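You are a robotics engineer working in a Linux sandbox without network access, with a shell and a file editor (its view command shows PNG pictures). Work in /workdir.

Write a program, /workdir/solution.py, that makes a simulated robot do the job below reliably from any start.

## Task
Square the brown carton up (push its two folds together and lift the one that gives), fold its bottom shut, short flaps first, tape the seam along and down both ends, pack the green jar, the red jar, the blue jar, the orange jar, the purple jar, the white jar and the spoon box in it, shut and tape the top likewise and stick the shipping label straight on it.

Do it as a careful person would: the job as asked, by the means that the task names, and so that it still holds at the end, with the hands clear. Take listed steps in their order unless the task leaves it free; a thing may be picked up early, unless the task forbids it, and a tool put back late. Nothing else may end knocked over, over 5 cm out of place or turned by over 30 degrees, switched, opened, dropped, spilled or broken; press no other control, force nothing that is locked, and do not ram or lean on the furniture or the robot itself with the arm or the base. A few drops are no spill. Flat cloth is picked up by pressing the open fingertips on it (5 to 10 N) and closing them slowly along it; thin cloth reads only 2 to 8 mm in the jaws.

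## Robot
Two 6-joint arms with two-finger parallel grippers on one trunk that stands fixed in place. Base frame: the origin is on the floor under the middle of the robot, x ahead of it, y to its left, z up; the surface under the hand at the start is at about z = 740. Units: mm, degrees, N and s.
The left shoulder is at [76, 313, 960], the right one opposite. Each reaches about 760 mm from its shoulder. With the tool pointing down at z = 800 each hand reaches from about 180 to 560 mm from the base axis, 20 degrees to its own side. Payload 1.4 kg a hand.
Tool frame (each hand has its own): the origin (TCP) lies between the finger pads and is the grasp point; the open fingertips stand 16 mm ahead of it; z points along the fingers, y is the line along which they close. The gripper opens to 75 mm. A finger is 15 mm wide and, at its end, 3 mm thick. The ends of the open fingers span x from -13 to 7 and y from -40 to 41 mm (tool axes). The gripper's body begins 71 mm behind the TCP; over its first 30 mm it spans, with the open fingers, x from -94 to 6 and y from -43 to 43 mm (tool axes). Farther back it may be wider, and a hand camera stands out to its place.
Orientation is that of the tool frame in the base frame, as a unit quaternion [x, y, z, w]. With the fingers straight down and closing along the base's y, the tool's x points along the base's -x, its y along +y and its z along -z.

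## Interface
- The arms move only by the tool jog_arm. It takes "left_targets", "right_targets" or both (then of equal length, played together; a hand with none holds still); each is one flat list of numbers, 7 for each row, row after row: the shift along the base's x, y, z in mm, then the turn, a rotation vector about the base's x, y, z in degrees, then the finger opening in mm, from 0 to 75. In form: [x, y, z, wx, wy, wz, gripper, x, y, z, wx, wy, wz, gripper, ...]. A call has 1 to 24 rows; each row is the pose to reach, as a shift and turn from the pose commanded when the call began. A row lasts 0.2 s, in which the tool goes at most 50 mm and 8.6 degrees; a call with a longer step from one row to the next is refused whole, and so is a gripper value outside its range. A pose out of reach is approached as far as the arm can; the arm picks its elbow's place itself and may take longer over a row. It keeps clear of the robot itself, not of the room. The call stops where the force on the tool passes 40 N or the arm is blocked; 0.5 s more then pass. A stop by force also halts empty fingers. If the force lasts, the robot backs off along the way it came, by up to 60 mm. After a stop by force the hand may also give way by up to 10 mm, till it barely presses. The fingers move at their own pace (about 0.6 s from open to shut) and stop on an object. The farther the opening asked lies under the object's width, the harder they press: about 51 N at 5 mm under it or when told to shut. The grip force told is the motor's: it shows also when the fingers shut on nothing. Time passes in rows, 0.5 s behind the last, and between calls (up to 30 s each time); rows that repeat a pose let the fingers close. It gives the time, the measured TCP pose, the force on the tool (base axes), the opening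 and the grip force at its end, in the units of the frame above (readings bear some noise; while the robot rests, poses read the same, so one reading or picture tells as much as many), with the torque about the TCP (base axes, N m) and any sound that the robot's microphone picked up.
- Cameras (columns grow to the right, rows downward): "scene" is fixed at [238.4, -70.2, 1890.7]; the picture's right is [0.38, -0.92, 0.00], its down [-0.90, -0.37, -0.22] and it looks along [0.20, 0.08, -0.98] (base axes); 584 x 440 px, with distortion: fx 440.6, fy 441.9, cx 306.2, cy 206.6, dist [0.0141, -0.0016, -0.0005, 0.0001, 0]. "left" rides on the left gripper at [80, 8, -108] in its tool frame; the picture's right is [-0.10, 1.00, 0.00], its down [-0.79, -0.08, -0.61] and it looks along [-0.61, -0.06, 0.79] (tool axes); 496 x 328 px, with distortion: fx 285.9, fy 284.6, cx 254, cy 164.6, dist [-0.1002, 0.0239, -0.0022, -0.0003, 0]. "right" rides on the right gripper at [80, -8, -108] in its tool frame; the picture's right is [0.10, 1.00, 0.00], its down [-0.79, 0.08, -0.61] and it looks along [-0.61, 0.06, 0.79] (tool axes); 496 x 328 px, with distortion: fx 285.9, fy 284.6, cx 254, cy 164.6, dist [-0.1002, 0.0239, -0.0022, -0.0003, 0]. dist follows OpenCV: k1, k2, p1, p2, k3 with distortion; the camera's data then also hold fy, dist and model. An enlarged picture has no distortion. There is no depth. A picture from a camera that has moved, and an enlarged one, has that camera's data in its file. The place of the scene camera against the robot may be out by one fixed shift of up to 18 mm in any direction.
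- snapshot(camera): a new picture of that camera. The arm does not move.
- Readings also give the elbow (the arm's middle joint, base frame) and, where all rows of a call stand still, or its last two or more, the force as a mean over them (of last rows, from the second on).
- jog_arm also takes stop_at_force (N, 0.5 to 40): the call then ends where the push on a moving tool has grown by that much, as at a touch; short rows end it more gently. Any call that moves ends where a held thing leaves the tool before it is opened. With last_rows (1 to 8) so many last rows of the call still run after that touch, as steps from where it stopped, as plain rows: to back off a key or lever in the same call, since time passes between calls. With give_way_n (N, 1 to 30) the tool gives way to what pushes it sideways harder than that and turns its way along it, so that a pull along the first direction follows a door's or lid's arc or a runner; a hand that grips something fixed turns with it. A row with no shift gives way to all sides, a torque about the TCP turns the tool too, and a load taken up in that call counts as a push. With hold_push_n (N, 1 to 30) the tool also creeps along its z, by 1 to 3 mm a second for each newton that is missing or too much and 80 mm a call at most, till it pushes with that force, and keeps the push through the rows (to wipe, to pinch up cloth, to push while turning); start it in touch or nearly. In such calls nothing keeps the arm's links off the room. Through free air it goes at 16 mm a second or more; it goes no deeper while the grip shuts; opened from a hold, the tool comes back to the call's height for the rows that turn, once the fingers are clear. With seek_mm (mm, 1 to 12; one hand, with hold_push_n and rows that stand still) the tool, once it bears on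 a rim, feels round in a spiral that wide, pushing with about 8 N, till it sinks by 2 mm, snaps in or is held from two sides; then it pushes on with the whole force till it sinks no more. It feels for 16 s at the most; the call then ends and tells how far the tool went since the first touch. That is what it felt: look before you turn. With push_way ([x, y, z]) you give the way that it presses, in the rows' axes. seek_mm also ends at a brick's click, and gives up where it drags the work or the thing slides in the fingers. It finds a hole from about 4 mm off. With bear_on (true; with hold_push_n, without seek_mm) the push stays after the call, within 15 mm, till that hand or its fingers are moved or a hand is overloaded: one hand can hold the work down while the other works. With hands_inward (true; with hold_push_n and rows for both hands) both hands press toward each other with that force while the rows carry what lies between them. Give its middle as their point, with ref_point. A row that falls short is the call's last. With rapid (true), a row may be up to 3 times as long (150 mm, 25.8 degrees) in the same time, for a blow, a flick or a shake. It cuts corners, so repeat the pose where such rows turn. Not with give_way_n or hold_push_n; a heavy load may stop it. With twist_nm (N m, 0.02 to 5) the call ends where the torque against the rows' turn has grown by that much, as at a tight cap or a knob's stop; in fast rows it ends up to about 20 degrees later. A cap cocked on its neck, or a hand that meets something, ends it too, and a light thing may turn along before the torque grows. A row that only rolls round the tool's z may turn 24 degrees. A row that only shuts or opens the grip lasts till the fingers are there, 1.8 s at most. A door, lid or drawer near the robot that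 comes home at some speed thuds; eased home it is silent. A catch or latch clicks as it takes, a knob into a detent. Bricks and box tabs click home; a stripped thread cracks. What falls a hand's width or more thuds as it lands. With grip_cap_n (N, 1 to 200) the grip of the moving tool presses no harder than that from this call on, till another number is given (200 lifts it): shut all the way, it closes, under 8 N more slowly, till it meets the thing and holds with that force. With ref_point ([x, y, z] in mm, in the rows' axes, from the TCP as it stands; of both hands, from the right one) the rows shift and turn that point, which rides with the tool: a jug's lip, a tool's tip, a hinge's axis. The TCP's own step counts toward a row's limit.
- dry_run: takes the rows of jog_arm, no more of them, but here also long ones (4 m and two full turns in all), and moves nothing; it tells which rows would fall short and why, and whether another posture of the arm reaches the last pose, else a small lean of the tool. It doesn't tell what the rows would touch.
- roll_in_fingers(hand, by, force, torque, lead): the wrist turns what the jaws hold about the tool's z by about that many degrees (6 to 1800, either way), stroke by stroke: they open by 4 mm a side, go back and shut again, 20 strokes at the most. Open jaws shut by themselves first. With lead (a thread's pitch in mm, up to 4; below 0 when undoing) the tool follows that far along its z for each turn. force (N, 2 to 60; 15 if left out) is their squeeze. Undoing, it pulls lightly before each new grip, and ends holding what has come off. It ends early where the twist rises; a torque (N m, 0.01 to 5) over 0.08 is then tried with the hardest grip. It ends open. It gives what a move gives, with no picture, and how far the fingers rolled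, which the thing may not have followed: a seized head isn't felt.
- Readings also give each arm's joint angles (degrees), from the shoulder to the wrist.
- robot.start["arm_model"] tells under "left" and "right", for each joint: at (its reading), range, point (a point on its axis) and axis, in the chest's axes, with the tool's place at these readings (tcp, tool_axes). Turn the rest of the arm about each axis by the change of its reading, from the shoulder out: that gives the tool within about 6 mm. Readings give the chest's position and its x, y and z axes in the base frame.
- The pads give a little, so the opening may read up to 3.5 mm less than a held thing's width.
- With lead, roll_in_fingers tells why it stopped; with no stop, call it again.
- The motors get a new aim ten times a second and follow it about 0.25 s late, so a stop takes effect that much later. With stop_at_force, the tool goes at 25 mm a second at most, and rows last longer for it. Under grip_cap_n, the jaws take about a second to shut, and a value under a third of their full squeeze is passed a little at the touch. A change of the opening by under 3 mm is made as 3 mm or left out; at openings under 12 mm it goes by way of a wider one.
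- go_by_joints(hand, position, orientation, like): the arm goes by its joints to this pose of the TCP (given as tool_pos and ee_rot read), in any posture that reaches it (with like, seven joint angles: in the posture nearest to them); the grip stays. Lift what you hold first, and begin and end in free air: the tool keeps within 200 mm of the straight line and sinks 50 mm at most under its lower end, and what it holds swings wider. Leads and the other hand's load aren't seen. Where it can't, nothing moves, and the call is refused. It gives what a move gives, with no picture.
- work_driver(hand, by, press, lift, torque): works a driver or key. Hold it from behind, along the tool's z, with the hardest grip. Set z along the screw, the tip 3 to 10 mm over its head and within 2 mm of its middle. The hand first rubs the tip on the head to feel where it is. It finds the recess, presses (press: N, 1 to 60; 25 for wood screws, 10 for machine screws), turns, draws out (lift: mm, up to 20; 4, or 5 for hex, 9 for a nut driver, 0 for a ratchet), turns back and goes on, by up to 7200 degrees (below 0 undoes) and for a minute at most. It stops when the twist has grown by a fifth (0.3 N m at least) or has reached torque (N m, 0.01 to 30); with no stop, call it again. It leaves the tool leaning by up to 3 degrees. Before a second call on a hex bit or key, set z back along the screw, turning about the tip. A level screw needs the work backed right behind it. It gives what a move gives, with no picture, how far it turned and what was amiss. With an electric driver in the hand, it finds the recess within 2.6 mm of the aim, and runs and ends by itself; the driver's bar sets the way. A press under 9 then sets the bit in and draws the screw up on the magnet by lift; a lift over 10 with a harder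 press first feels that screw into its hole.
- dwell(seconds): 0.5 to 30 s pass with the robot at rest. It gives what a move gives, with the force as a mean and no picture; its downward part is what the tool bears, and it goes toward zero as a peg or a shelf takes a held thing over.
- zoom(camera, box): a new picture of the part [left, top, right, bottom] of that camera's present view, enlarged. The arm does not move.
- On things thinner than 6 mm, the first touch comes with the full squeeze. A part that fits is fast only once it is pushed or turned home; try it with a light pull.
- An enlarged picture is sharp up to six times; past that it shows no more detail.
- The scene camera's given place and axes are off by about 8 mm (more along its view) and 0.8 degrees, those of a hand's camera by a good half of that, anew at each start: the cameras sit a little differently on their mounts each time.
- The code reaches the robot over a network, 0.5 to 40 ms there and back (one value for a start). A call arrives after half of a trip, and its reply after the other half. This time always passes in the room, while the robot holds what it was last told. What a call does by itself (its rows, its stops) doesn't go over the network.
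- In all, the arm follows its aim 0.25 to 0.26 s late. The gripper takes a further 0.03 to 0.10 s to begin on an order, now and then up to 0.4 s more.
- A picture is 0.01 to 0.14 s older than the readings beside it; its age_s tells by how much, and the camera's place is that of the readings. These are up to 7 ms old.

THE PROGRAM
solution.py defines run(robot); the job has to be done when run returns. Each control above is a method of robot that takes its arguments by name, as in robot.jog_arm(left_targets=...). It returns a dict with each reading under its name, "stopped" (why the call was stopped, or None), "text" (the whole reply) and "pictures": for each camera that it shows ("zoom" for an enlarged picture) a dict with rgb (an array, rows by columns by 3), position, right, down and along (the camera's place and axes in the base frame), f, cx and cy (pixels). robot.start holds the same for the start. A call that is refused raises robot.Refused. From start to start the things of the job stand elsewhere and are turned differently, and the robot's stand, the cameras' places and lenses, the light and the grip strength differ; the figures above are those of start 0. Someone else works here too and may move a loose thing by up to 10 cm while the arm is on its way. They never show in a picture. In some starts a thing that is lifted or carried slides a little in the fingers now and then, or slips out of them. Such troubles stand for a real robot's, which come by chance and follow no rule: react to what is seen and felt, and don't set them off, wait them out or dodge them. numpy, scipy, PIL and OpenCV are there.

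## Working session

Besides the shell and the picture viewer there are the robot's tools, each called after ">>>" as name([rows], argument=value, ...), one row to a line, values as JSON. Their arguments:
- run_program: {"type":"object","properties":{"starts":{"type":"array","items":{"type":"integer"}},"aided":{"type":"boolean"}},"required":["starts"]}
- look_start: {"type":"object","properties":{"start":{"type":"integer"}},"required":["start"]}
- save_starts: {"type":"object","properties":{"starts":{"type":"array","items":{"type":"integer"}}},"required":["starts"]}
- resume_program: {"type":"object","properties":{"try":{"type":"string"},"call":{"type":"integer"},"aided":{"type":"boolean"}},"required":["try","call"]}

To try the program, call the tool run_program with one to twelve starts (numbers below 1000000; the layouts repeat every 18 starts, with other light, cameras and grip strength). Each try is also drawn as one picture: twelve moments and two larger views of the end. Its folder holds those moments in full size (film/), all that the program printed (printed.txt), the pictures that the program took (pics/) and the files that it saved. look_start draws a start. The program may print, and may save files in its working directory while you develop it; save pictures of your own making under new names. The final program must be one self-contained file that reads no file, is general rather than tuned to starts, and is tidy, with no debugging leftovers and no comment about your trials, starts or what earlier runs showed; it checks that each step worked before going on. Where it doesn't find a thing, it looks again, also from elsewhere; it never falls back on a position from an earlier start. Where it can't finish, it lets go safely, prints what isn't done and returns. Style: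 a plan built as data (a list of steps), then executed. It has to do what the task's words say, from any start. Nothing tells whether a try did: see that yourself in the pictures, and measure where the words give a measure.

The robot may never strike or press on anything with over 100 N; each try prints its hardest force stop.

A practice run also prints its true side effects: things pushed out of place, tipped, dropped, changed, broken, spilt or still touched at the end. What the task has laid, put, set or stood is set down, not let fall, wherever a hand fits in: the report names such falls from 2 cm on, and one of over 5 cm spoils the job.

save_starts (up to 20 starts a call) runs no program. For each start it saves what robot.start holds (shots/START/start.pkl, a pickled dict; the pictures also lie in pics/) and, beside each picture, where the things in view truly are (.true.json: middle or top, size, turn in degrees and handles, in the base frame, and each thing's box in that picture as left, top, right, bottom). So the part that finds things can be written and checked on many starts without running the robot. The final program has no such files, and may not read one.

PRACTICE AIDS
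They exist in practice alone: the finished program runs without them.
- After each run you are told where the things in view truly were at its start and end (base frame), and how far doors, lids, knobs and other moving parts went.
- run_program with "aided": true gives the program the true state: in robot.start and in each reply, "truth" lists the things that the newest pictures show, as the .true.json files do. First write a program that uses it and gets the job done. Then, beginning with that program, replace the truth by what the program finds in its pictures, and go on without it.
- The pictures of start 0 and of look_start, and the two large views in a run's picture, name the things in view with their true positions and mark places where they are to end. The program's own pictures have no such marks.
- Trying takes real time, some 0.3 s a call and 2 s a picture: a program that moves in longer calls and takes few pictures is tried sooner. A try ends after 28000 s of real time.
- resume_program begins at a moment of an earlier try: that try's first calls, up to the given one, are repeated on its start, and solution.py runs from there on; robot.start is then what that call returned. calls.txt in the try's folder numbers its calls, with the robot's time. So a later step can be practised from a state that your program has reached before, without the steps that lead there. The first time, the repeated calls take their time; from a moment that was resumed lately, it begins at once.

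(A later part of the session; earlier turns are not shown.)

>>> run_program(starts=[36,20,23,24,25,26,34,35,39,51], aided=true)

```text
start 36: the program ran to its end; ended at 1375 s after 788 calls; force stops 0; side effects: none; picture: runs/064_start36/film.png
truly, at the start (base frame, mm): brown carton middle [473.0, -45.0, 742.0], turned -90.0 degrees; green jar middle [455.0, 197.0, 768.0], turned 146.0 degrees; brown carton inside top [433.0, -45.0, 818.0], turned -90.0 degrees; red jar middle [469.0, 273.0, 768.0], turned 172.0 degrees; blue jar middle [709.0, 162.0, 768.0], turned -107.0 degrees; orange jar middle [555.0, 124.0, 768.0], turned 82.0 degrees; purple jar middle [627.0, -69.0, 768.0], turned -41.0 degrees; white jar middle [543.0, 217.0, 768.0], turned -95.0 degrees; spoon box middle [695.0, 247.0, 756.0], turned -154.0 degrees; shipping label middle [583.0, -515.0, 815.0], turned -90.0 degrees; brown carton back bottom flap middle [389.0, -195.0, 751.0], turned to 0.0 degrees (shut 90.0, open 0.0); brown carton front bottom flap middle [389.0, -45.0, 742.0], turned to 0.0 degrees (shut 90.0, open 0.0); brown carton left bottom flap middle [393.0, -10.0, 748.0], turned to 0.0 degrees (shut 90.0, open 0.0); brown carton back wall middle [473.0, -195.0, 751.0], turned to 178.0 degrees (shut 90.0, open 0.0); brown carton left wall middle [473.0, -10.0, 748.0], turned to 2.0 degrees (shut 90.0, open 0.0); brown carton back top flap middle [557.0, -195.0, 751.0], turned to 0.0 degrees (shut 90.0, open 0.0)
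truly, at the end (base frame, mm): brown carton middle [496.0, -39.0, 787.0], turned -92.0 degrees; brown carton inside top [419.0, -36.0, 748.0], turned -92.0 degrees; blue jar middle [430.0, 131.0, 768.0], turned -138.0 degrees; orange jar middle [555.0, 124.0, 768.0], turned 82.0 degrees; purple jar middle [627.0, -69.0, 768.0], turned -41.0 degrees; white jar middle [543.0, 217.0, 768.0], turned -95.0 degrees; spoon box middle [695.0, 247.0, 756.0], turned -154.0 degrees; shipping label middle [583.0, -515.0, 815.0], turned -90.0 degrees; brown carton right top flap middle [415.0, -180.0, 854.0], turned to -49.3 degrees (shut 90.0, open 0.0); red tape gun middle [449.0, -432.0, 769.0], turned 63.0 degrees; brown carton left top flap middle [423.0, 102.0, 854.0], turned to -49.9 degrees (shut 90.0, open 0.0); brown carton right wall middle [415.0, -151.0, 787.0], turned to 87.4 degrees (shut 90.0, open 0.0); red baby shorts middle [534.0, 420.0, 768.0], its own corners (two of the hem, then the upper outer ends) [[516.0, 365.0, 745.0], [480.0, 436.0, 745.0], [538.0, 459.0, 745.0], [570.0, 464.0, 746.0]], the middle of its top edge [525.0, 497.0, 773.0], 33% lying open; brown carton back top flap middle [342.0, -40.0, 871.0], turned to -0.8 degrees (shut 90.0, open 0.0); laundry basket middle [538.0, 425.0, 772.0], turned -90.0 degrees; brown carton left wall middle [423.0, 72.0, 787.0], turned to 87.4 degrees (shut 90.0, open 0.0)
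truly, parts that move: brown carton back bottom flap turns from 90 (shut) to 0 (open) degrees: 0 at the start, 0 to 90.4 on the way, 90.1 at the end; brown carton front bottom flap turns from 90 (shut) to 0 (open) degrees: 0 at the start, 0 to 90.4 on the way, 90.2 at the end; brown carton left bottom flap turns from 90 (shut) to 0 (open) degrees: 0 at the start, 0 to 163.4 on the way, 89.9 at the end; brown carton back wall turns from 90 (shut) to 0 (open) degrees: 178 at the start, 45 to 178 on the way, 92.6 at the end; brown carton left wall turns from 90 (shut) to 0 (open) degrees: 2 at the start, 2 to 135 on the way, 87.4 at the end; brown carton back top flap turns from 90 (shut) to 0 (open) degrees: 0 at the start, -0.8 to 0.8 on the way, -0.8 at the end; brown carton left top flap turns from 90 (shut) to 0 (open) degrees: 0 at the start, -93.3 to 7.4 on the way, -49.9 at the end; brown carton front top flap turns from 90 (shut) to 0 (open) degrees: 0 at the start, -0.4 to 0.6 on the way, 0.6 at the end
FAILED 11 pack the blue jar ['the hand missed the blue jar', 'the blue jar is not to be seen', 'the blue jar is not to be seen', 'the blue jar is not to be seen', 'the blue jar is not to be seen']

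start 20: the program ran to its end; ended at 1976 s after 1070 calls; force stops 0; side effects: parcel spoons broken; parcel spoons was dropped, not set down; picture: runs/064_start20/film.png
truly, at the start (base frame, mm): brown carton middle [398.0, 134.0, 742.0], turned -88.0 degrees; green jar middle [424.0, 298.0, 768.0], turned 104.0 degrees; brown carton inside top [358.0, 132.0, 818.0], turned -88.0 degrees; red jar middle [516.0, 390.0, 768.0], turned -75.0 degrees; blue jar middle [651.0, 327.0, 768.0], turned 139.0 degrees; orange jar middle [404.0, 419.0, 768.0], turned -10.0 degrees; purple jar middle [297.0, 323.0, 768.0], turned -113.0 degrees; white jar middle [608.0, 102.0, 768.0], turned 173.0 degrees; spoon box middle [579.0, 218.0, 756.0], turned 125.0 degrees; shipping label middle [488.0, -379.0, 815.0], turned -89.0 degrees; brown carton back bottom flap middle [320.0, -19.0, 751.0], turned to 0.0 degrees (shut 90.0, open 0.0); brown carton back wall middle [404.0, -16.0, 751.0], turned to 178.0 degrees (shut 90.0, open 0.0); brown carton front bottom flap middle [314.0, 130.0, 742.0], turned to 0.0 degrees (shut 90.0, open 0.0); brown carton left bottom flap middle [317.0, 166.0, 748.0], turned to 0.0 degrees (shut 90.0, open 0.0); red baby shorts middle [434.0, 570.0, 768.0], its own corners (two of the hem, then the upper outer ends) [[416.0, 515.0, 745.0], [380.0, 586.0, 745.0], [438.0, 609.0, 745.0], [470.0, 614.0, 746.0]], the middle of its top edge [425.0, 647.0, 773.0], 33% lying open; brown carton left wall middle [397.0, 169.0, 748.0], turned to 2.0 degrees (shut 90.0, open 0.0)
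truly, at the end (base frame, mm): brown carton middle [411.0, 42.0, 787.0], turned -89.0 degrees; green jar middle [295.0, 121.0, 775.0], turned -4.0 degrees; brown carton inside top [334.0, 40.0, 748.0], turned -89.0 degrees; red jar middle [359.0, 124.0, 775.0], turned 106.0 degrees; blue jar middle [305.0, 64.0, 774.0], turned -147.0 degrees; orange jar middle [366.0, 74.0, 775.0], turned -23.0 degrees; purple jar middle [305.0, 11.0, 774.0], turned -144.0 degrees; white jar middle [367.0, 27.0, 772.0], turned -139.0 degrees; spoon box middle [282.0, 427.0, 756.0], turned -161.0 degrees; shipping label middle [488.0, -379.0, 815.0], turned -89.0 degrees; brown carton left top flap middle [330.0, 178.0, 854.0], turned to -50.0 degrees (shut 90.0, open 0.0); red tape gun middle [362.0, -260.0, 769.0], turned 69.0 degrees; brown carton right top flap middle [339.0, -104.0, 854.0], turned to -49.5 degrees (shut 90.0, open 0.0); label feeder middle [514.0, -378.0, 777.0], turned -89.0 degrees; brown carton left wall middle [332.0, 149.0, 787.0], turned to 87.5 degrees (shut 90.0, open 0.0); brown carton front top flap middle [412.0, 42.0, 871.0], turned to -1.3 degrees (shut 90.0, open 0.0)
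truly, parts that move: brown carton back bottom flap turns from 90 (shut) to 0 (open) degrees: 0 at the start, 0 to 90.3 on the way, 90 at the end; brown carton back wall turns from 90 (shut) to 0 (open) degrees: 178 at the start, 45 to 178 on the way, 92.5 at the end; brown carton front bottom flap turns from 90 (shut) to 0 (open) degrees: 0 at the start, 0 to 90.3 on the way, 90.1 at the end; brown carton left bottom flap turns from 90 (shut) to 0 (open) degrees: 0 at the start, 0 to 161.1 on the way, 89.8 at the end; brown carton left wall turns from 90 (shut) to 0 (open) degrees: 2 at the start, 2 to 135 on the way, 87.5 at the end; brown carton left top flap turns from 90 (shut) to 0 (open) degrees: 0 at the start, -94.4 to 6.8 on the way, -50 at the end; brown carton front top flap turns from 90 (shut) to 0 (open) degrees: 0 at the start, -1.3 to 1.2 on the way, -1.3 at the end; brown carton right bottom flap turns from 90 (shut) to 0 (open) degrees: -0 at the start, -0 to 161.4 on the way, 89.8 at the end
FAILED 15 pack the spoon box ['the spoon box slipped out of the hand', 'the carton did not tip over as it should', 'the carton did not tip over as it should', 'stopped in row 8 (left hand): the held thing left the tool; ', 'the spoon box is not to be seen', 'the spoon box is not to be seen', 'the spoon box is not to be seen', 'the spoon box is not to be seen', 'the spoon box is not to be seen']

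start 23: the program ran to its end; ended at 1876 s after 1046 calls; force stops 0; side effects: parcel spoons broken; picture: runs/064_start23/film.png
truly, at the start (base frame, mm): brown carton middle [473.0, -45.0, 742.0], turned -90.0 degrees; green jar middle [632.0, 145.0, 768.0], turned -92.0 degrees; brown carton inside top [433.0, -45.0, 818.0], turned -90.0 degrees; red jar middle [600.0, 252.0, 768.0], turned -89.0 degrees; blue jar middle [509.0, 160.0, 768.0], turned -16.0 degrees; orange jar middle [635.0, 65.0, 768.0], turned -56.0 degrees; purple jar middle [677.0, -62.0, 768.0], turned 60.0 degrees; white jar middle [715.0, 159.0, 768.0], turned 30.0 degrees; spoon box middle [494.0, 254.0, 756.0], turned -18.0 degrees; shipping label middle [583.0, -515.0, 815.0], turned -90.0 degrees; brown carton left bottom flap middle [393.0, -10.0, 748.0], turned to 0.0 degrees (shut 90.0, open 0.0); brown carton back bottom flap middle [389.0, -195.0, 751.0], turned to 0.0 degrees (shut 90.0, open 0.0); brown carton front bottom flap middle [389.0, -45.0, 742.0], turned to 0.0 degrees (shut 90.0, open 0.0); brown carton right bottom flap middle [393.0, -230.0, 744.0], turned to -0.0 degrees (shut 90.0, open 0.0); brown carton left wall middle [473.0, -10.0, 748.0], turned to 2.0 degrees (shut 90.0, open 0.0); brown carton back wall middle [473.0, -195.0, 751.0], turned to 178.0 degrees (shut 90.0, open 0.0)
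truly, at the end (base frame, mm): brown carton middle [466.0, -28.0, 787.0], turned -93.0 degrees; green jar middle [358.0, 60.0, 775.0], turned -126.0 degrees; red jar middle [421.0, 58.0, 775.0], turned 170.0 degrees; blue jar middle [363.0, 10.0, 775.0], turned -43.0 degrees; orange jar middle [424.0, 8.0, 775.0], turned 133.0 degrees; purple jar middle [360.0, -38.0, 771.0], turned -63.0 degrees; white jar middle [422.0, -38.0, 772.0], turned -174.0 degrees; spoon box middle [496.0, 258.0, 756.0], turned -19.0 degrees; shipping label middle [583.0, -515.0, 815.0], turned -90.0 degrees; brown carton right top flap middle [383.0, -167.0, 853.0], turned to -50.4 degrees (shut 90.0, open 0.0); brown carton left top flap middle [396.0, 114.0, 854.0], turned to -49.7 degrees (shut 90.0, open 0.0); red tape gun middle [450.0, -425.0, 769.0], turned 66.0 degrees; brown carton right wall middle [383.0, -138.0, 787.0], turned to 87.5 degrees (shut 90.0, open 0.0); red baby shorts middle [534.0, 420.0, 768.0], its own corners (two of the hem, then the upper outer ends) [[516.0, 365.0, 745.0], [480.0, 436.0, 745.0], [538.0, 459.0, 745.0], [570.0, 464.0, 746.0]], the middle of its top edge [525.0, 497.0, 773.0], 33% lying open; laundry basket middle [538.0, 425.0, 772.0], turned -90.0 degrees; brown carton left wall middle [395.0, 85.0, 787.0], turned to 87.5 degrees (shut 90.0, open 0.0)
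truly, parts that move: brown carton left bottom flap turns from 90 (shut) to 0 (open) degrees: 0 at the start, 0 to 160.4 on the way, 89.8 at the end; brown carton back bottom flap turns from 90 (shut) to 0 (open) degrees: 0 at the start, 0 to 90.3 on the way, 90 at the end; brown carton front bottom flap turns from 90 (shut) to 0 (open) degrees: 0 at the start, 0 to 90.4 on the way, 90.1 at the end; brown carton right bottom flap turns from 90 (shut) to 0 (open) degrees: -0 at the start, -0 to 162.1 on the way, 89.8 at the end; brown carton left wall turns from 90 (shut) to 0 (open) degrees: 2 at the start, 2 to 135 on the way, 87.5 at the end; brown carton back wall turns from 90 (shut) to 0 (open) degrees: 178 at the start, 45 to 178 on the way, 92.5 at the end; brown carton right wall turns from 90 (shut) to 0 (open) degrees: 2 at the start, 2 to 135 on the way, 87.5 at the end; brown carton back top flap turns from 90 (shut) to 0 (open) degrees: 0 at the start, -1.5 to 1.3 on the way, -1.5 at the end
FAILED 15 pack the spoon box ['stopped in row 8 (left hand): the held thing left the tool; ', 'stopped in row 8 (left hand): the held thing left the tool; ', 'the hand missed the spoon box', 'the spoon box is not to be seen', 'the spoon box is not to be seen', 'the spoon box is not to be seen', 'the spoon box is not to be seen']

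start 24: the program ran to its end; ended at 1925 s after 1044 calls; force stops 3, the hardest at 64 N; side effects: none; picture: runs/064_start24/film.png
truly, at the start (base frame, mm): brown carton middle [373.0, 5.0, 742.0], turned -90.0 degrees; green jar middle [244.0, 161.0, 768.0], turned 162.0 degrees; brown carton inside top [333.0, 5.0, 818.0], turned -90.0 degrees; red jar middle [242.0, 236.0, 768.0], turned 97.0 degrees; blue jar middle [449.0, 180.0, 768.0], turned 134.0 degrees; orange jar middle [317.0, 239.0, 768.0], turned -89.0 degrees; purple jar middle [575.0, 93.0, 768.0], turned -171.0 degrees; white jar middle [446.0, 279.0, 768.0], turned -28.0 degrees; spoon box middle [600.0, 204.0, 756.0], turned 100.0 degrees; shipping label middle [483.0, -465.0, 815.0], turned -90.0 degrees; brown carton back bottom flap middle [289.0, -145.0, 751.0], turned to 0.0 degrees (shut 90.0, open 0.0); brown carton front bottom flap middle [289.0, 5.0, 742.0], turned to 0.0 degrees (shut 90.0, open 0.0); brown carton left bottom flap middle [293.0, 40.0, 748.0], turned to 0.0 degrees (shut 90.0, open 0.0); brown carton back wall middle [373.0, -145.0, 751.0], turned to 178.0 degrees (shut 90.0, open 0.0); brown carton right bottom flap middle [293.0, -180.0, 744.0], turned to -0.0 degrees (shut 90.0, open 0.0); brown carton left wall middle [373.0, 40.0, 748.0], turned to 2.0 degrees (shut 90.0, open 0.0)
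truly, at the end (base frame, mm): brown carton middle [473.0, -21.0, 787.0], turned -37.0 degrees; shipping label middle [408.0, -107.0, 835.0], turned 54.0 degrees; red tape gun middle [410.0, -330.0, 769.0], turned 1.0 degrees; red baby shorts middle [434.0, 470.0, 768.0], its own corners (two of the hem, then the upper outer ends) [[416.0, 415.0, 745.0], [380.0, 486.0, 745.0], [438.0, 509.0, 745.0], [470.0, 514.0, 746.0]], the middle of its top edge [425.0, 547.0, 773.0], 33% lying open; brown carton back top flap middle [407.0, -115.0, 833.0], turned to 90.2 degrees (shut 90.0, open 0.0); laundry basket middle [438.0, 475.0, 772.0], turned -90.0 degrees; brown carton back wall middle [384.0, -146.0, 787.0], turned to 91.2 degrees (shut 90.0, open 0.0); label feeder middle [509.0, -465.0, 777.0], turned -90.0 degrees; brown carton right top flap middle [487.0, -128.0, 829.0], turned to 89.9 degrees (shut 90.0, open 0.0); brown carton right wall middle [518.0, -150.0, 787.0], turned to 88.8 degrees (shut 90.0, open 0.0); brown carton left top flap middle [370.0, -39.0, 829.0], turned to 89.9 degrees (shut 90.0, open 0.0); brown carton front top flap middle [451.0, -51.0, 833.0], turned to 90.2 degrees (shut 90.0, open 0.0); brown carton back bottom flap middle [407.0, -115.0, 742.0], turned to 90.0 degrees (shut 90.0, open 0.0); brown carton left wall middle [339.0, -17.0, 787.0], turned to 88.8 degrees (shut 90.0, open 0.0); bearing bush middle [408.0, -660.0, 749.0], turned -90.0 degrees
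truly, parts that move: brown carton back bottom flap turns from 90 (shut) to 0 (open) degrees: 0 at the start, 0 to 90.4 on the way, 90 at the end; brown carton front bottom flap turns from 90 (shut) to 0 (open) degrees: 0 at the start, 0 to 90.4 on the way, 90 at the end; brown carton left bottom flap turns from 90 (shut) to 0 (open) degrees: 0 at the start, 0 to 163.6 on the way, 89.7 at the end; brown carton back wall turns from 90 (shut) to 0 (open) degrees: 178 at the start, 45 to 178 on the way, 91.2 at the end; brown carton right bottom flap turns from 90 (shut) to 0 (open) degrees: -0 at the start, -0 to 157.4 on the way, 89.7 at the end; brown carton left wall turns from 90 (shut) to 0 (open) degrees: 2 at the start, 2 to 135 on the way, 88.8 at the end; brown carton right wall turns from 90 (shut) to 0 (open) degrees: 2 at the start, 2 to 135 on the way, 88.8 at the end; brown carton left top flap turns from 90 (shut) to 0 (open) degrees: 0 at the start, -94.9 to 95.9 on the way, 89.9 at the end
done ['stopped in row 4 (left hand): the force on the tool passed i', 'stopped in row 4 (left hand): the force on the tool passed i', 'stopped in row 4 (left hand): the force on the tool passed i', 'the flaps did not go as far as they should']

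start 25: the program ran to its end; ended at 2279 s after 1183 calls; force stops 0; side effects: none; picture: runs/064_start25/film.png
truly, at the start (base frame, mm): brown carton middle [316.0, 4.0, 742.0], turned -91.0 degrees; green jar middle [209.0, 158.0, 768.0], turned -28.0 degrees; brown carton inside top [276.0, 4.0, 818.0], turned -91.0 degrees; red jar middle [425.0, 186.0, 768.0], turned 15.0 degrees; blue jar middle [320.0, 174.0, 768.0], turned -102.0 degrees; orange jar middle [244.0, 283.0, 768.0], turned -44.0 degrees; purple jar middle [524.0, -34.0, 768.0], turned -138.0 degrees; white jar middle [520.0, 98.0, 768.0], turned -8.0 degrees; spoon box middle [548.0, 211.0, 756.0], turned 24.0 degrees; shipping label middle [418.0, -478.0, 815.0], turned -95.0 degrees; brown carton front bottom flap middle [232.0, 5.0, 742.0], turned to 0.0 degrees (shut 90.0, open 0.0); brown carton back bottom flap middle [230.0, -145.0, 751.0], turned to 0.0 degrees (shut 90.0, open 0.0); brown carton back wall middle [314.0, -146.0, 751.0], turned to 178.0 degrees (shut 90.0, open 0.0); brown carton left bottom flap middle [236.0, 40.0, 748.0], turned to 0.0 degrees (shut 90.0, open 0.0); brown carton left wall middle [316.0, 39.0, 748.0], turned to 2.0 degrees (shut 90.0, open 0.0); brown carton front top flap middle [400.0, 3.0, 742.0], turned to 0.0 degrees (shut 90.0, open 0.0)
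truly, at the end (base frame, mm): brown carton middle [478.0, -1.0, 787.0], turned -69.0 degrees; shipping label middle [372.0, -41.0, 835.0], turned 22.0 degrees; red tape gun middle [370.0, -345.0, 769.0], turned -7.0 degrees; red baby shorts middle [384.0, 470.0, 768.0], its own corners (two of the hem, then the upper outer ends) [[366.0, 415.0, 745.0], [330.0, 486.0, 745.0], [388.0, 509.0, 745.0], [420.0, 515.0, 746.0]], the middle of its top edge [375.0, 548.0, 773.0], 33% lying open; label feeder middle [443.0, -480.0, 777.0], turned -95.0 degrees; laundry basket middle [388.0, 475.0, 772.0], turned -90.0 degrees; brown carton right top flap middle [433.0, -99.0, 829.0], turned to 90.0 degrees (shut 90.0, open 0.0); brown carton right wall middle [447.0, -134.0, 787.0], turned to 88.9 degrees (shut 90.0, open 0.0); brown carton back top flap middle [371.0, -45.0, 833.0], turned to 90.3 degrees (shut 90.0, open 0.0); brown carton left wall middle [367.0, 75.0, 787.0], turned to 88.9 degrees (shut 90.0, open 0.0); brown carton left top flap middle [381.0, 39.0, 829.0], turned to 90.0 degrees (shut 90.0, open 0.0); brown carton back wall middle [336.0, -58.0, 787.0], turned to 91.1 degrees (shut 90.0, open 0.0); brown carton front top flap middle [443.0, -14.0, 833.0], turned to 90.2 degrees (shut 90.0, open 0.0); bearing bush middle [358.0, -660.0, 749.0], turned -90.0 degrees; thrust washer middle [423.0, -660.0, 743.0], turned -90.0 degrees
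truly, parts that move: brown carton front bottom flap turns from 90 (shut) to 0 (open) degrees: 0 at the start, 0 to 90.4 on the way, 90 at the end; brown carton back bottom flap turns from 90 (shut) to 0 (open) degrees: 0 at the start, 0 to 90.4 on the way, 90 at the end; brown carton back wall turns from 90 (shut) to 0 (open) degrees: 178 at the start, 45 to 178 on the way, 91.1 at the end; brown carton left bottom flap turns from 90 (shut) to 0 (open) degrees: 0 at the start, 0 to 160.2 on the way, 89.7 at the end; brown carton left wall turns from 90 (shut) to 0 (open) degrees: 2 at the start, 2 to 135 on the way, 88.9 at the end; brown carton front top flap turns from 90 (shut) to 0 (open) degrees: 0 at the start, -10.3 to 90.3 on the way, 90.2 at the end; brown carton left top flap turns from 90 (shut) to 0 (open) degrees: 0 at the start, -93.3 to 98.6 on the way, 90 at the end; brown carton back top flap turns from 90 (shut) to 0 (open) degrees: 0 at the start, -0.3 to 90.3 on the way, 90.3 at the end
done ['the sleeve did not open', 'the hand missed the red jar', 'the carton has been moved']

start 26: the program ran to its end; ended at 1668 s after 871 calls; force stops 0; side effects: parcel spoons broken; picture: runs/064_start26/film.png
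truly, at the start (base frame, mm): brown carton middle [355.0, 58.0, 742.0], turned -92.0 degrees; green jar middle [454.0, 205.0, 768.0], turned 154.0 degrees; brown carton inside top [315.0, 59.0, 818.0], turned -92.0 degrees; red jar middle [346.0, 312.0, 768.0], turned 75.0 degrees; blue jar middle [494.0, 289.0, 768.0], turned 23.0 degrees; orange jar middle [595.0, 223.0, 768.0], turned -34.0 degrees; purple jar middle [570.0, 125.0, 768.0], turned -123.0 degrees; white jar middle [294.0, 222.0, 768.0], turned 82.0 degrees; spoon box middle [570.0, -100.0, 756.0], turned -115.0 degrees; shipping label middle [499.0, -436.0, 815.0], turned -91.0 degrees; brown carton back bottom flap middle [266.0, -89.0, 751.0], turned to 0.0 degrees (shut 90.0, open 0.0); brown carton back wall middle [350.0, -92.0, 751.0], turned to 178.0 degrees (shut 90.0, open 0.0); brown carton front bottom flap middle [271.0, 61.0, 742.0], turned to 0.0 degrees (shut 90.0, open 0.0); brown carton left bottom flap middle [276.0, 96.0, 748.0], turned to 0.0 degrees (shut 90.0, open 0.0); brown carton back top flap middle [433.0, -95.0, 751.0], turned to 0.0 degrees (shut 90.0, open 0.0); brown carton left wall middle [356.0, 93.0, 748.0], turned to 2.0 degrees (shut 90.0, open 0.0)
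truly, at the end (base frame, mm): brown carton middle [413.0, -22.0, 787.0], turned -93.0 degrees; green jar middle [306.0, 71.0, 775.0], turned 73.0 degrees; red jar middle [366.0, 63.0, 775.0], turned -62.0 degrees; blue jar middle [307.0, 18.0, 775.0], turned 70.0 degrees; orange jar middle [369.0, 15.0, 775.0], turned -36.0 degrees; purple jar middle [307.0, -28.0, 772.0], turned 168.0 degrees; white jar middle [367.0, -32.0, 772.0], turned -50.0 degrees; spoon box middle [346.0, 321.0, 756.0], turned -2.0 degrees; shipping label middle [499.0, -436.0, 815.0], turned -91.0 degrees; brown carton left top flap middle [344.0, 123.0, 854.0], turned to -50.0 degrees (shut 90.0, open 0.0); brown carton left wall middle [342.0, 94.0, 787.0], turned to 90.0 degrees (shut 90.0, open 0.0); red baby shorts middle [434.0, 520.0, 768.0], its own corners (two of the hem, then the upper outer ends) [[416.0, 465.0, 745.0], [380.0, 536.0, 745.0], [438.0, 559.0, 745.0], [470.0, 564.0, 746.0]], the middle of its top edge [425.0, 597.0, 773.0], 33% lying open; laundry basket middle [438.0, 525.0, 772.0], turned -90.0 degrees; brown carton left bottom flap middle [340.0, 56.0, 746.0], turned to 89.9 degrees (shut 90.0, open 0.0); brown carton right top flap middle [328.0, -159.0, 853.0], turned to -50.4 degrees (shut 90.0, open 0.0); red tape gun middle [353.0, -335.0, 769.0], turned 53.0 degrees
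truly, parts that move: brown carton back bottom flap turns from 90 (shut) to 0 (open) degrees: 0 at the start, 0 to 90.7 on the way, 90.2 at the end; brown carton back wall turns from 90 (shut) to 0 (open) degrees: 178 at the start, 45 to 178 on the way, 90 at the end; brown carton front bottom flap turns from 90 (shut) to 0 (open) degrees: 0 at the start, 0 to 90.7 on the way, 90.3 at the end; brown carton left bottom flap turns from 90 (shut) to 0 (open) degrees: 0 at the start, 0 to 162.9 on the way, 89.9 at the end; brown carton back top flap turns from 90 (shut) to 0 (open) degrees: 0 at the start, -1.5 to 1.3 on the way, -1.5 at the end; brown carton left wall turns from 90 (shut) to 0 (open) degrees: 2 at the start, 2 to 135 on the way, 90 at the end; brown carton left top flap turns from 90 (shut) to 0 (open) degrees: 0 at the start, -93.8 to 0 on the way, -50 at the end; brown carton front top flap turns from 90 (shut) to 0 (open) degrees: 0 at the start, -1 to 0.9 on the way, -1 at the end
FAILED 15 pack the spoon box ['the hand missed the spoon box', 'the hand missed the spoon box', 'the hand missed the spoon box', 'the spoon box is no longer where it was', 'the hand missed the spoon box']

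start 34: the program ran to its end; ended at 1529 s after 799 calls; force stops 0; side effects: carton front top is still touched; picture: runs/064_start34/film.png
truly, at the start (base frame, mm): brown carton middle [501.0, 17.0, 742.0], turned -93.0 degrees; green jar middle [388.0, 210.0, 768.0], turned 134.0 degrees; brown carton inside top [461.0, 19.0, 818.0], turned -93.0 degrees; red jar middle [516.0, 181.0, 768.0], turned -175.0 degrees; blue jar middle [724.0, 23.0, 768.0], turned 27.0 degrees; orange jar middle [689.0, 119.0, 768.0], turned -80.0 degrees; purple jar middle [772.0, 159.0, 768.0], turned 164.0 degrees; white jar middle [506.0, 267.0, 768.0], turned 1.0 degrees; spoon box middle [660.0, 228.0, 756.0], turned 128.0 degrees; shipping label middle [543.0, -477.0, 815.0], turned -85.0 degrees; brown carton left bottom flap middle [423.0, 56.0, 748.0], turned to 0.0 degrees (shut 90.0, open 0.0); brown carton front bottom flap middle [417.0, 21.0, 742.0], turned to 0.0 degrees (shut 90.0, open 0.0); brown carton left wall middle [503.0, 52.0, 748.0], turned to 2.0 degrees (shut 90.0, open 0.0); brown carton back bottom flap middle [410.0, -129.0, 751.0], turned to 0.0 degrees (shut 90.0, open 0.0); brown carton right bottom flap middle [413.0, -164.0, 744.0], turned to -0.0 degrees (shut 90.0, open 0.0); brown carton left top flap middle [583.0, 48.0, 748.0], turned to 0.0 degrees (shut 90.0, open 0.0)
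truly, at the end (base frame, mm): brown carton middle [285.0, -79.0, 882.0], turned -82.0 degrees; green jar middle [388.0, 210.0, 768.0], turned 134.0 degrees; brown carton inside top [351.0, -73.0, 827.0], turned -82.0 degrees; red jar middle [516.0, 181.0, 768.0], turned -175.0 degrees; blue jar middle [724.0, 23.0, 768.0], turned 27.0 degrees; orange jar middle [689.0, 119.0, 768.0], turned -80.0 degrees; purple jar middle [772.0, 159.0, 768.0], turned 164.0 degrees; white jar middle [506.0, 267.0, 768.0], turned 1.0 degrees; spoon box middle [660.0, 228.0, 756.0], turned 128.0 degrees; shipping label middle [543.0, -477.0, 815.0], turned -85.0 degrees; brown carton right wall middle [330.0, -191.0, 818.0], turned to 88.8 degrees (shut 90.0, open 0.0); brown carton right bottom flap middle [363.0, -147.0, 831.0], turned to 89.5 degrees (shut 90.0, open 0.0); red tape gun middle [434.0, -350.0, 769.0], turned 59.0 degrees; brown carton right top flap middle [257.0, -203.0, 787.0], turned to -0.0 degrees (shut 90.0, open 0.0); brown carton front bottom flap middle [342.0, -72.0, 865.0], turned to 88.2 degrees (shut 90.0, open 0.0); brown carton front top flap middle [209.0, -91.0, 849.0], turned to 1.2 degrees (shut 90.0, open 0.0)
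truly, parts that move: brown carton left bottom flap turns from 90 (shut) to 0 (open) degrees: 0 at the start, 0 to 158.8 on the way, 89.6 at the end; brown carton front bottom flap turns from 90 (shut) to 0 (open) degrees: 0 at the start, 0 to 90.3 on the way, 88.2 at the end; brown carton left wall turns from 90 (shut) to 0 (open) degrees: 2 at the start, 2 to 135 on the way, 88.8 at the end; brown carton back bottom flap turns from 90 (shut) to 0 (open) degrees: 0 at the start, 0 to 90.4 on the way, 85.4 at the end; brown carton right bottom flap turns from 90 (shut) to 0 (open) degrees: -0 at the start, -0 to 161.3 on the way, 89.5 at the end; brown carton left top flap turns from 90 (shut) to 0 (open) degrees: 0 at the start, 0 to 2.9 on the way, 0.5 at the end; brown carton right wall turns from 90 (shut) to 0 (open) degrees: 2 at the start, 2 to 135 on the way, 88.8 at the end; brown carton back wall turns from 90 (shut) to 0 (open) degrees: 178 at the start, 45 to 178 on the way, 91.2 at the end
FAILED 7 turn it right side up ['the carton is not to be seen', 'the carton is not to be seen', 'the carton is not to be seen', 'the carton is not to be seen', 'the carton is not to be seen']

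start 35: the program ran to its end; ended at 1669 s after 892 calls; force stops 0; side effects: none; picture: runs/064_start35/film.png
truly, at the start (base frame, mm): brown carton middle [309.0, 81.0, 742.0], turned -92.0 degrees; green jar middle [281.0, 329.0, 768.0], turned -97.0 degrees; brown carton inside top [269.0, 83.0, 818.0], turned -92.0 degrees; red jar middle [360.0, 329.0, 768.0], turned -92.0 degrees; blue jar middle [556.0, 74.0, 768.0], turned 177.0 degrees; orange jar middle [232.0, 435.0, 768.0], turned -162.0 degrees; purple jar middle [594.0, 240.0, 768.0], turned 88.0 degrees; white jar middle [273.0, 245.0, 768.0], turned 140.0 degrees; spoon box middle [467.0, 262.0, 756.0], turned 166.0 degrees; shipping label middle [441.0, -425.0, 815.0], turned -87.0 degrees; brown carton back wall middle [302.0, -68.0, 751.0], turned to 178.0 degrees (shut 90.0, open 0.0); brown carton back bottom flap middle [219.0, -65.0, 751.0], turned to 0.0 degrees (shut 90.0, open 0.0); brown carton front bottom flap middle [225.0, 85.0, 742.0], turned to 0.0 degrees (shut 90.0, open 0.0); brown carton back top flap middle [386.0, -72.0, 751.0], turned to 0.0 degrees (shut 90.0, open 0.0); brown carton left wall middle [310.0, 116.0, 748.0], turned to 2.0 degrees (shut 90.0, open 0.0); brown carton left bottom flap middle [230.0, 120.0, 748.0], turned to 0.0 degrees (shut 90.0, open 0.0)
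truly, at the end (base frame, mm): brown carton middle [461.0, 15.0, 787.0], turned -84.0 degrees; purple jar middle [370.0, -17.0, 774.0], turned 15.0 degrees; white jar middle [358.0, 254.0, 768.0], turned 138.0 degrees; spoon box middle [467.0, 262.0, 756.0], turned 166.0 degrees; shipping label middle [441.0, -425.0, 815.0], turned -87.0 degrees; brown carton left top flap middle [370.0, 145.0, 854.0], turned to -49.5 degrees (shut 90.0, open 0.0); brown carton left wall middle [374.0, 117.0, 787.0], turned to 88.0 degrees (shut 90.0, open 0.0); brown carton left bottom flap middle [379.0, 79.0, 745.0], turned to 89.7 degrees (shut 90.0, open 0.0); brown carton back wall middle [309.0, -5.0, 787.0], turned to 92.0 degrees (shut 90.0, open 0.0); brown carton back bottom flap middle [347.0, -1.0, 742.0], turned to 90.0 degrees (shut 90.0, open 0.0); brown carton back top flap middle [308.0, -5.0, 871.0], turned to -1.5 degrees (shut 90.0, open 0.0); brown carton front bottom flap middle [423.0, 12.0, 742.0], turned to 90.0 degrees (shut 90.0, open 0.0); red tape gun middle [303.0, -320.0, 769.0], turned 73.0 degrees; brown carton right top flap middle [400.0, -135.0, 854.0], turned to -49.6 degrees (shut 90.0, open 0.0); brown carton front top flap middle [462.0, 16.0, 871.0], turned to -1.5 degrees (shut 90.0, open 0.0); label feeder middle [466.0, -423.0, 777.0], turned -87.0 degrees
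truly, parts that move: brown carton back wall turns from 90 (shut) to 0 (open) degrees: 178 at the start, 45 to 178 on the way, 92 at the end; brown carton back bottom flap turns from 90 (shut) to 0 (open) degrees: 0 at the start, 0 to 90.4 on the way, 90 at the end; brown carton front bottom flap turns from 90 (shut) to 0 (open) degrees: 0 at the start, 0 to 90.4 on the way, 90 at the end; brown carton back top flap turns from 90 (shut) to 0 (open) degrees: 0 at the start, -1.5 to 1 on the way, -1.5 at the end; brown carton left wall turns from 90 (shut) to 0 (open) degrees: 2 at the start, 2 to 135 on the way, 88 at the end; brown carton left bottom flap turns from 90 (shut) to 0 (open) degrees: 0 at the start, 0 to 161.2 on the way, 89.7 at the end; brown carton left top flap turns from 90 (shut) to 0 (open) degrees: 0 at the start, -93.1 to 0 on the way, -49.5 at the end; brown carton front top flap turns from 90 (shut) to 0 (open) degrees: 0 at the start, -3.5 to 0.5 on the way, -1.5 at the end
FAILED 14 pack the white jar ['something is in the way of the white jar', 'something is in the way of the white jar', 'something is in the way of the white jar', 'something is in the way of the white jar', 'the hand missed the white jar']

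start 39: the program ran to its end; ended at 804 s after 517 calls; force stops 0; side effects: carton back is still touched; carton back top is still touched; picture: runs/064_start39/film.png
truly, at the start (base frame, mm): brown carton middle [267.0, 219.0, 742.0], turned -96.0 degrees; green jar middle [309.0, 398.0, 768.0], turned -144.0 degrees; brown carton inside top [227.0, 223.0, 818.0], turned -96.0 degrees; red jar middle [221.0, 419.0, 768.0], turned 1.0 degrees; blue jar middle [390.0, 338.0, 768.0], turned -163.0 degrees; orange jar middle [511.0, 255.0, 768.0], turned 48.0 degrees; purple jar middle [489.0, 92.0, 768.0], turned 45.0 degrees; white jar middle [408.0, 431.0, 768.0], turned 112.0 degrees; spoon box middle [590.0, 379.0, 756.0], turned -8.0 degrees; shipping label middle [416.0, -333.0, 815.0], turned -88.0 degrees; brown carton back wall middle [251.0, 70.0, 751.0], turned to 178.0 degrees (shut 90.0, open 0.0); brown carton back top flap middle [334.0, 61.0, 751.0], turned to 0.0 degrees (shut 90.0, open 0.0); brown carton back bottom flap middle [167.0, 79.0, 751.0], turned to 0.0 degrees (shut 90.0, open 0.0); brown carton left top flap middle [350.0, 245.0, 748.0], turned to -0.0 degrees (shut 90.0, open 0.0); brown carton left wall middle [270.0, 253.0, 748.0], turned to 2.0 degrees (shut 90.0, open 0.0); brown carton front top flap middle [350.0, 210.0, 742.0], turned to -0.0 degrees (shut 90.0, open 0.0)
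truly, at the end (base frame, mm): brown carton middle [249.0, 139.0, 744.0], turned -88.0 degrees; green jar middle [309.0, 398.0, 768.0], turned -144.0 degrees; brown carton inside top [209.0, 136.0, 821.0], turned -88.0 degrees; red jar middle [221.0, 419.0, 768.0], turned 1.0 degrees; blue jar middle [443.0, 348.0, 768.0], turned -148.0 degrees; orange jar middle [511.0, 255.0, 768.0], turned 48.0 degrees; purple jar middle [489.0, 92.0, 768.0], turned 45.0 degrees; white jar middle [408.0, 431.0, 768.0], turned 112.0 degrees; spoon box middle [590.0, 379.0, 756.0], turned -8.0 degrees; shipping label middle [416.0, -333.0, 815.0], turned -88.0 degrees; brown carton right wall middle [255.0, -46.0, 743.0], turned to 2.0 degrees (shut 90.0, open 0.0); brown carton back top flap middle [338.0, -8.0, 750.0], turned to 0.2 degrees (shut 90.0, open 0.0); brown carton back wall middle [254.0, -11.0, 750.0], turned to 178.0 degrees (shut 90.0, open 0.0); brown carton left top flap middle [328.0, 176.0, 752.0], turned to -0.1 degrees (shut 90.0, open 0.0); brown carton left wall middle [248.0, 174.0, 752.0], turned to 2.0 degrees (shut 90.0, open 0.0); red tape gun middle [318.0, -234.0, 769.0], turned 56.0 degrees
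truly, parts that move: brown carton back wall turns from 90 (shut) to 0 (open) degrees: 178 at the start, 163.3 to 178 on the way, 178 at the end; brown carton back top flap turns from 90 (shut) to 0 (open) degrees: 0 at the start, -0.4 to 0.4 on the way, 0.2 at the end; brown carton back bottom flap turns from 90 (shut) to 0 (open) degrees: 0 at the start, 0 to 0.6 on the way, 0 at the end; brown carton left top flap turns from 90 (shut) to 0 (open) degrees: -0 at the start, -0.1 to -0 on the way, -0.1 at the end; brown carton left wall turns from 90 (shut) to 0 (open) degrees: 2 at the start, 2 to 16.7 on the way, 2 at the end; brown carton front top flap turns from 90 (shut) to 0 (open) degrees: -0 at the start, -0 to 0.6 on the way, 0.5 at the end; brown carton left bottom flap turns from 90 (shut) to 0 (open) degrees: 0 at the start, -4.6 to 0 on the way, -0.4 at the end; brown carton front bottom flap turns from 90 (shut) to 0 (open) degrees: 0 at the start, 0 to 1.2 on the way, 0.3 at the end
FAILED 3 square the carton up ['a fingertip slipped over the fold', 'the carton is not square', 'a fingertip slipped over the fold', 'the carton is not square', 'the sleeve did not open']

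start 51: the program ran to its end; ended at 1515 s after 813 calls; force stops 0; side effects: none; picture: runs/064_start51/film.png
truly, at the start (base frame, mm): brown carton middle [424.0, -54.0, 742.0], turned -71.0 degrees; green jar middle [711.0, 191.0, 768.0], turned -175.0 degrees; brown carton inside top [386.0, -67.0, 818.0], turned -71.0 degrees; red jar middle [358.0, 265.0, 768.0], turned 6.0 degrees; blue jar middle [364.0, 118.0, 768.0], turned -105.0 degrees; orange jar middle [450.0, 205.0, 768.0], turned 178.0 degrees; purple jar middle [530.0, 228.0, 768.0], turned -121.0 degrees; white jar middle [541.0, 129.0, 768.0], turned 56.0 degrees; spoon box middle [637.0, 143.0, 756.0], turned 74.0 degrees; shipping label middle [590.0, -524.0, 815.0], turned -85.0 degrees; brown carton left bottom flap middle [337.0, -47.0, 748.0], turned to 0.0 degrees (shut 90.0, open 0.0); brown carton front bottom flap middle [344.0, -81.0, 742.0], turned to 0.0 degrees (shut 90.0, open 0.0); brown carton left wall middle [412.0, -21.0, 748.0], turned to 2.0 degrees (shut 90.0, open 0.0); brown carton back bottom flap middle [394.0, -223.0, 751.0], turned to 0.0 degrees (shut 90.0, open 0.0); brown carton back wall middle [473.0, -195.0, 751.0], turned to 178.0 degrees (shut 90.0, open 0.0); brown carton left top flap middle [487.0, 6.0, 748.0], turned to 0.0 degrees (shut 90.0, open 0.0)
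truly, at the end (base frame, mm): brown carton middle [491.0, -48.0, 787.0], turned -81.0 degrees; green jar middle [540.0, 277.0, 763.0], turned -123.0 degrees; brown carton inside top [415.0, -59.0, 748.0], turned -81.0 degrees; red jar middle [358.0, 265.0, 768.0], turned 6.0 degrees; blue jar middle [364.0, 118.0, 768.0], turned -105.0 degrees; orange jar middle [450.0, 205.0, 768.0], turned 178.0 degrees; purple jar middle [529.0, 227.0, 768.0], turned -120.0 degrees; white jar middle [541.0, 129.0, 768.0], turned 56.0 degrees; spoon box middle [637.0, 143.0, 756.0], turned 74.0 degrees; shipping label middle [590.0, -524.0, 815.0], turned -85.0 degrees; brown carton right top flap middle [437.0, -201.0, 854.0], turned to -50.1 degrees (shut 90.0, open 0.0); red tape gun middle [397.0, -445.0, 769.0], turned 28.0 degrees; brown carton back top flap middle [341.0, -75.0, 871.0], turned to 1.3 degrees (shut 90.0, open 0.0); brown carton right wall middle [432.0, -172.0, 787.0], turned to 88.5 degrees (shut 90.0, open 0.0); brown carton left top flap middle [393.0, 78.0, 854.0], turned to -50.0 degrees (shut 90.0, open 0.0); red baby shorts middle [534.0, 420.0, 768.0], its own corners (two of the hem, then the upper outer ends) [[516.0, 365.0, 745.0], [480.0, 436.0, 745.0], [538.0, 459.0, 745.0], [570.0, 464.0, 746.0]], the middle of its top edge [525.0, 497.0, 773.0], 33% lying open
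truly, parts that move: brown carton left bottom flap turns from 90 (shut) to 0 (open) degrees: 0 at the start, 0 to 157.7 on the way, 89.9 at the end; brown carton front bottom flap turns from 90 (shut) to 0 (open) degrees: 0 at the start, -1.5 to 90.3 on the way, 90.2 at the end; brown carton left wall turns from 90 (shut) to 0 (open) degrees: 2 at the start, 2 to 135 on the way, 88.5 at the end; brown carton back bottom flap turns from 90 (shut) to 0 (open) degrees: 0 at the start, -1.5 to 90.3 on the way, 90.1 at the end; brown carton back wall turns from 90 (shut) to 0 (open) degrees: 178 at the start, 45 to 178 on the way, 91.5 at the end; brown carton left top flap turns from 90 (shut) to 0 (open) degrees: 0 at the start, -93.9 to 0 on the way, -50 at the end; brown carton front top flap turns from 90 (shut) to 0 (open) degrees: 0 at the start, 0 to 0.8 on the way, 0.5 at the end; brown carton back top flap turns from 90 (shut) to 0 (open) degrees: 0 at the start, 0 to 1.3 on the way, 1.3 at the end
FAILED 9 pack the green jar ['stopped in row 8 (right hand): the held thing left the tool;', 'the left arm cannot reach', 'the left arm cannot reach', 'stopped in row 9 (left hand): the held thing left the tool; ', 'stopped in row 1 (left hand): the held thing left the tool; ', 'the green jar is not to be seen', 'the green jar is not to be seen', 'the green jar is not to be seen']
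```

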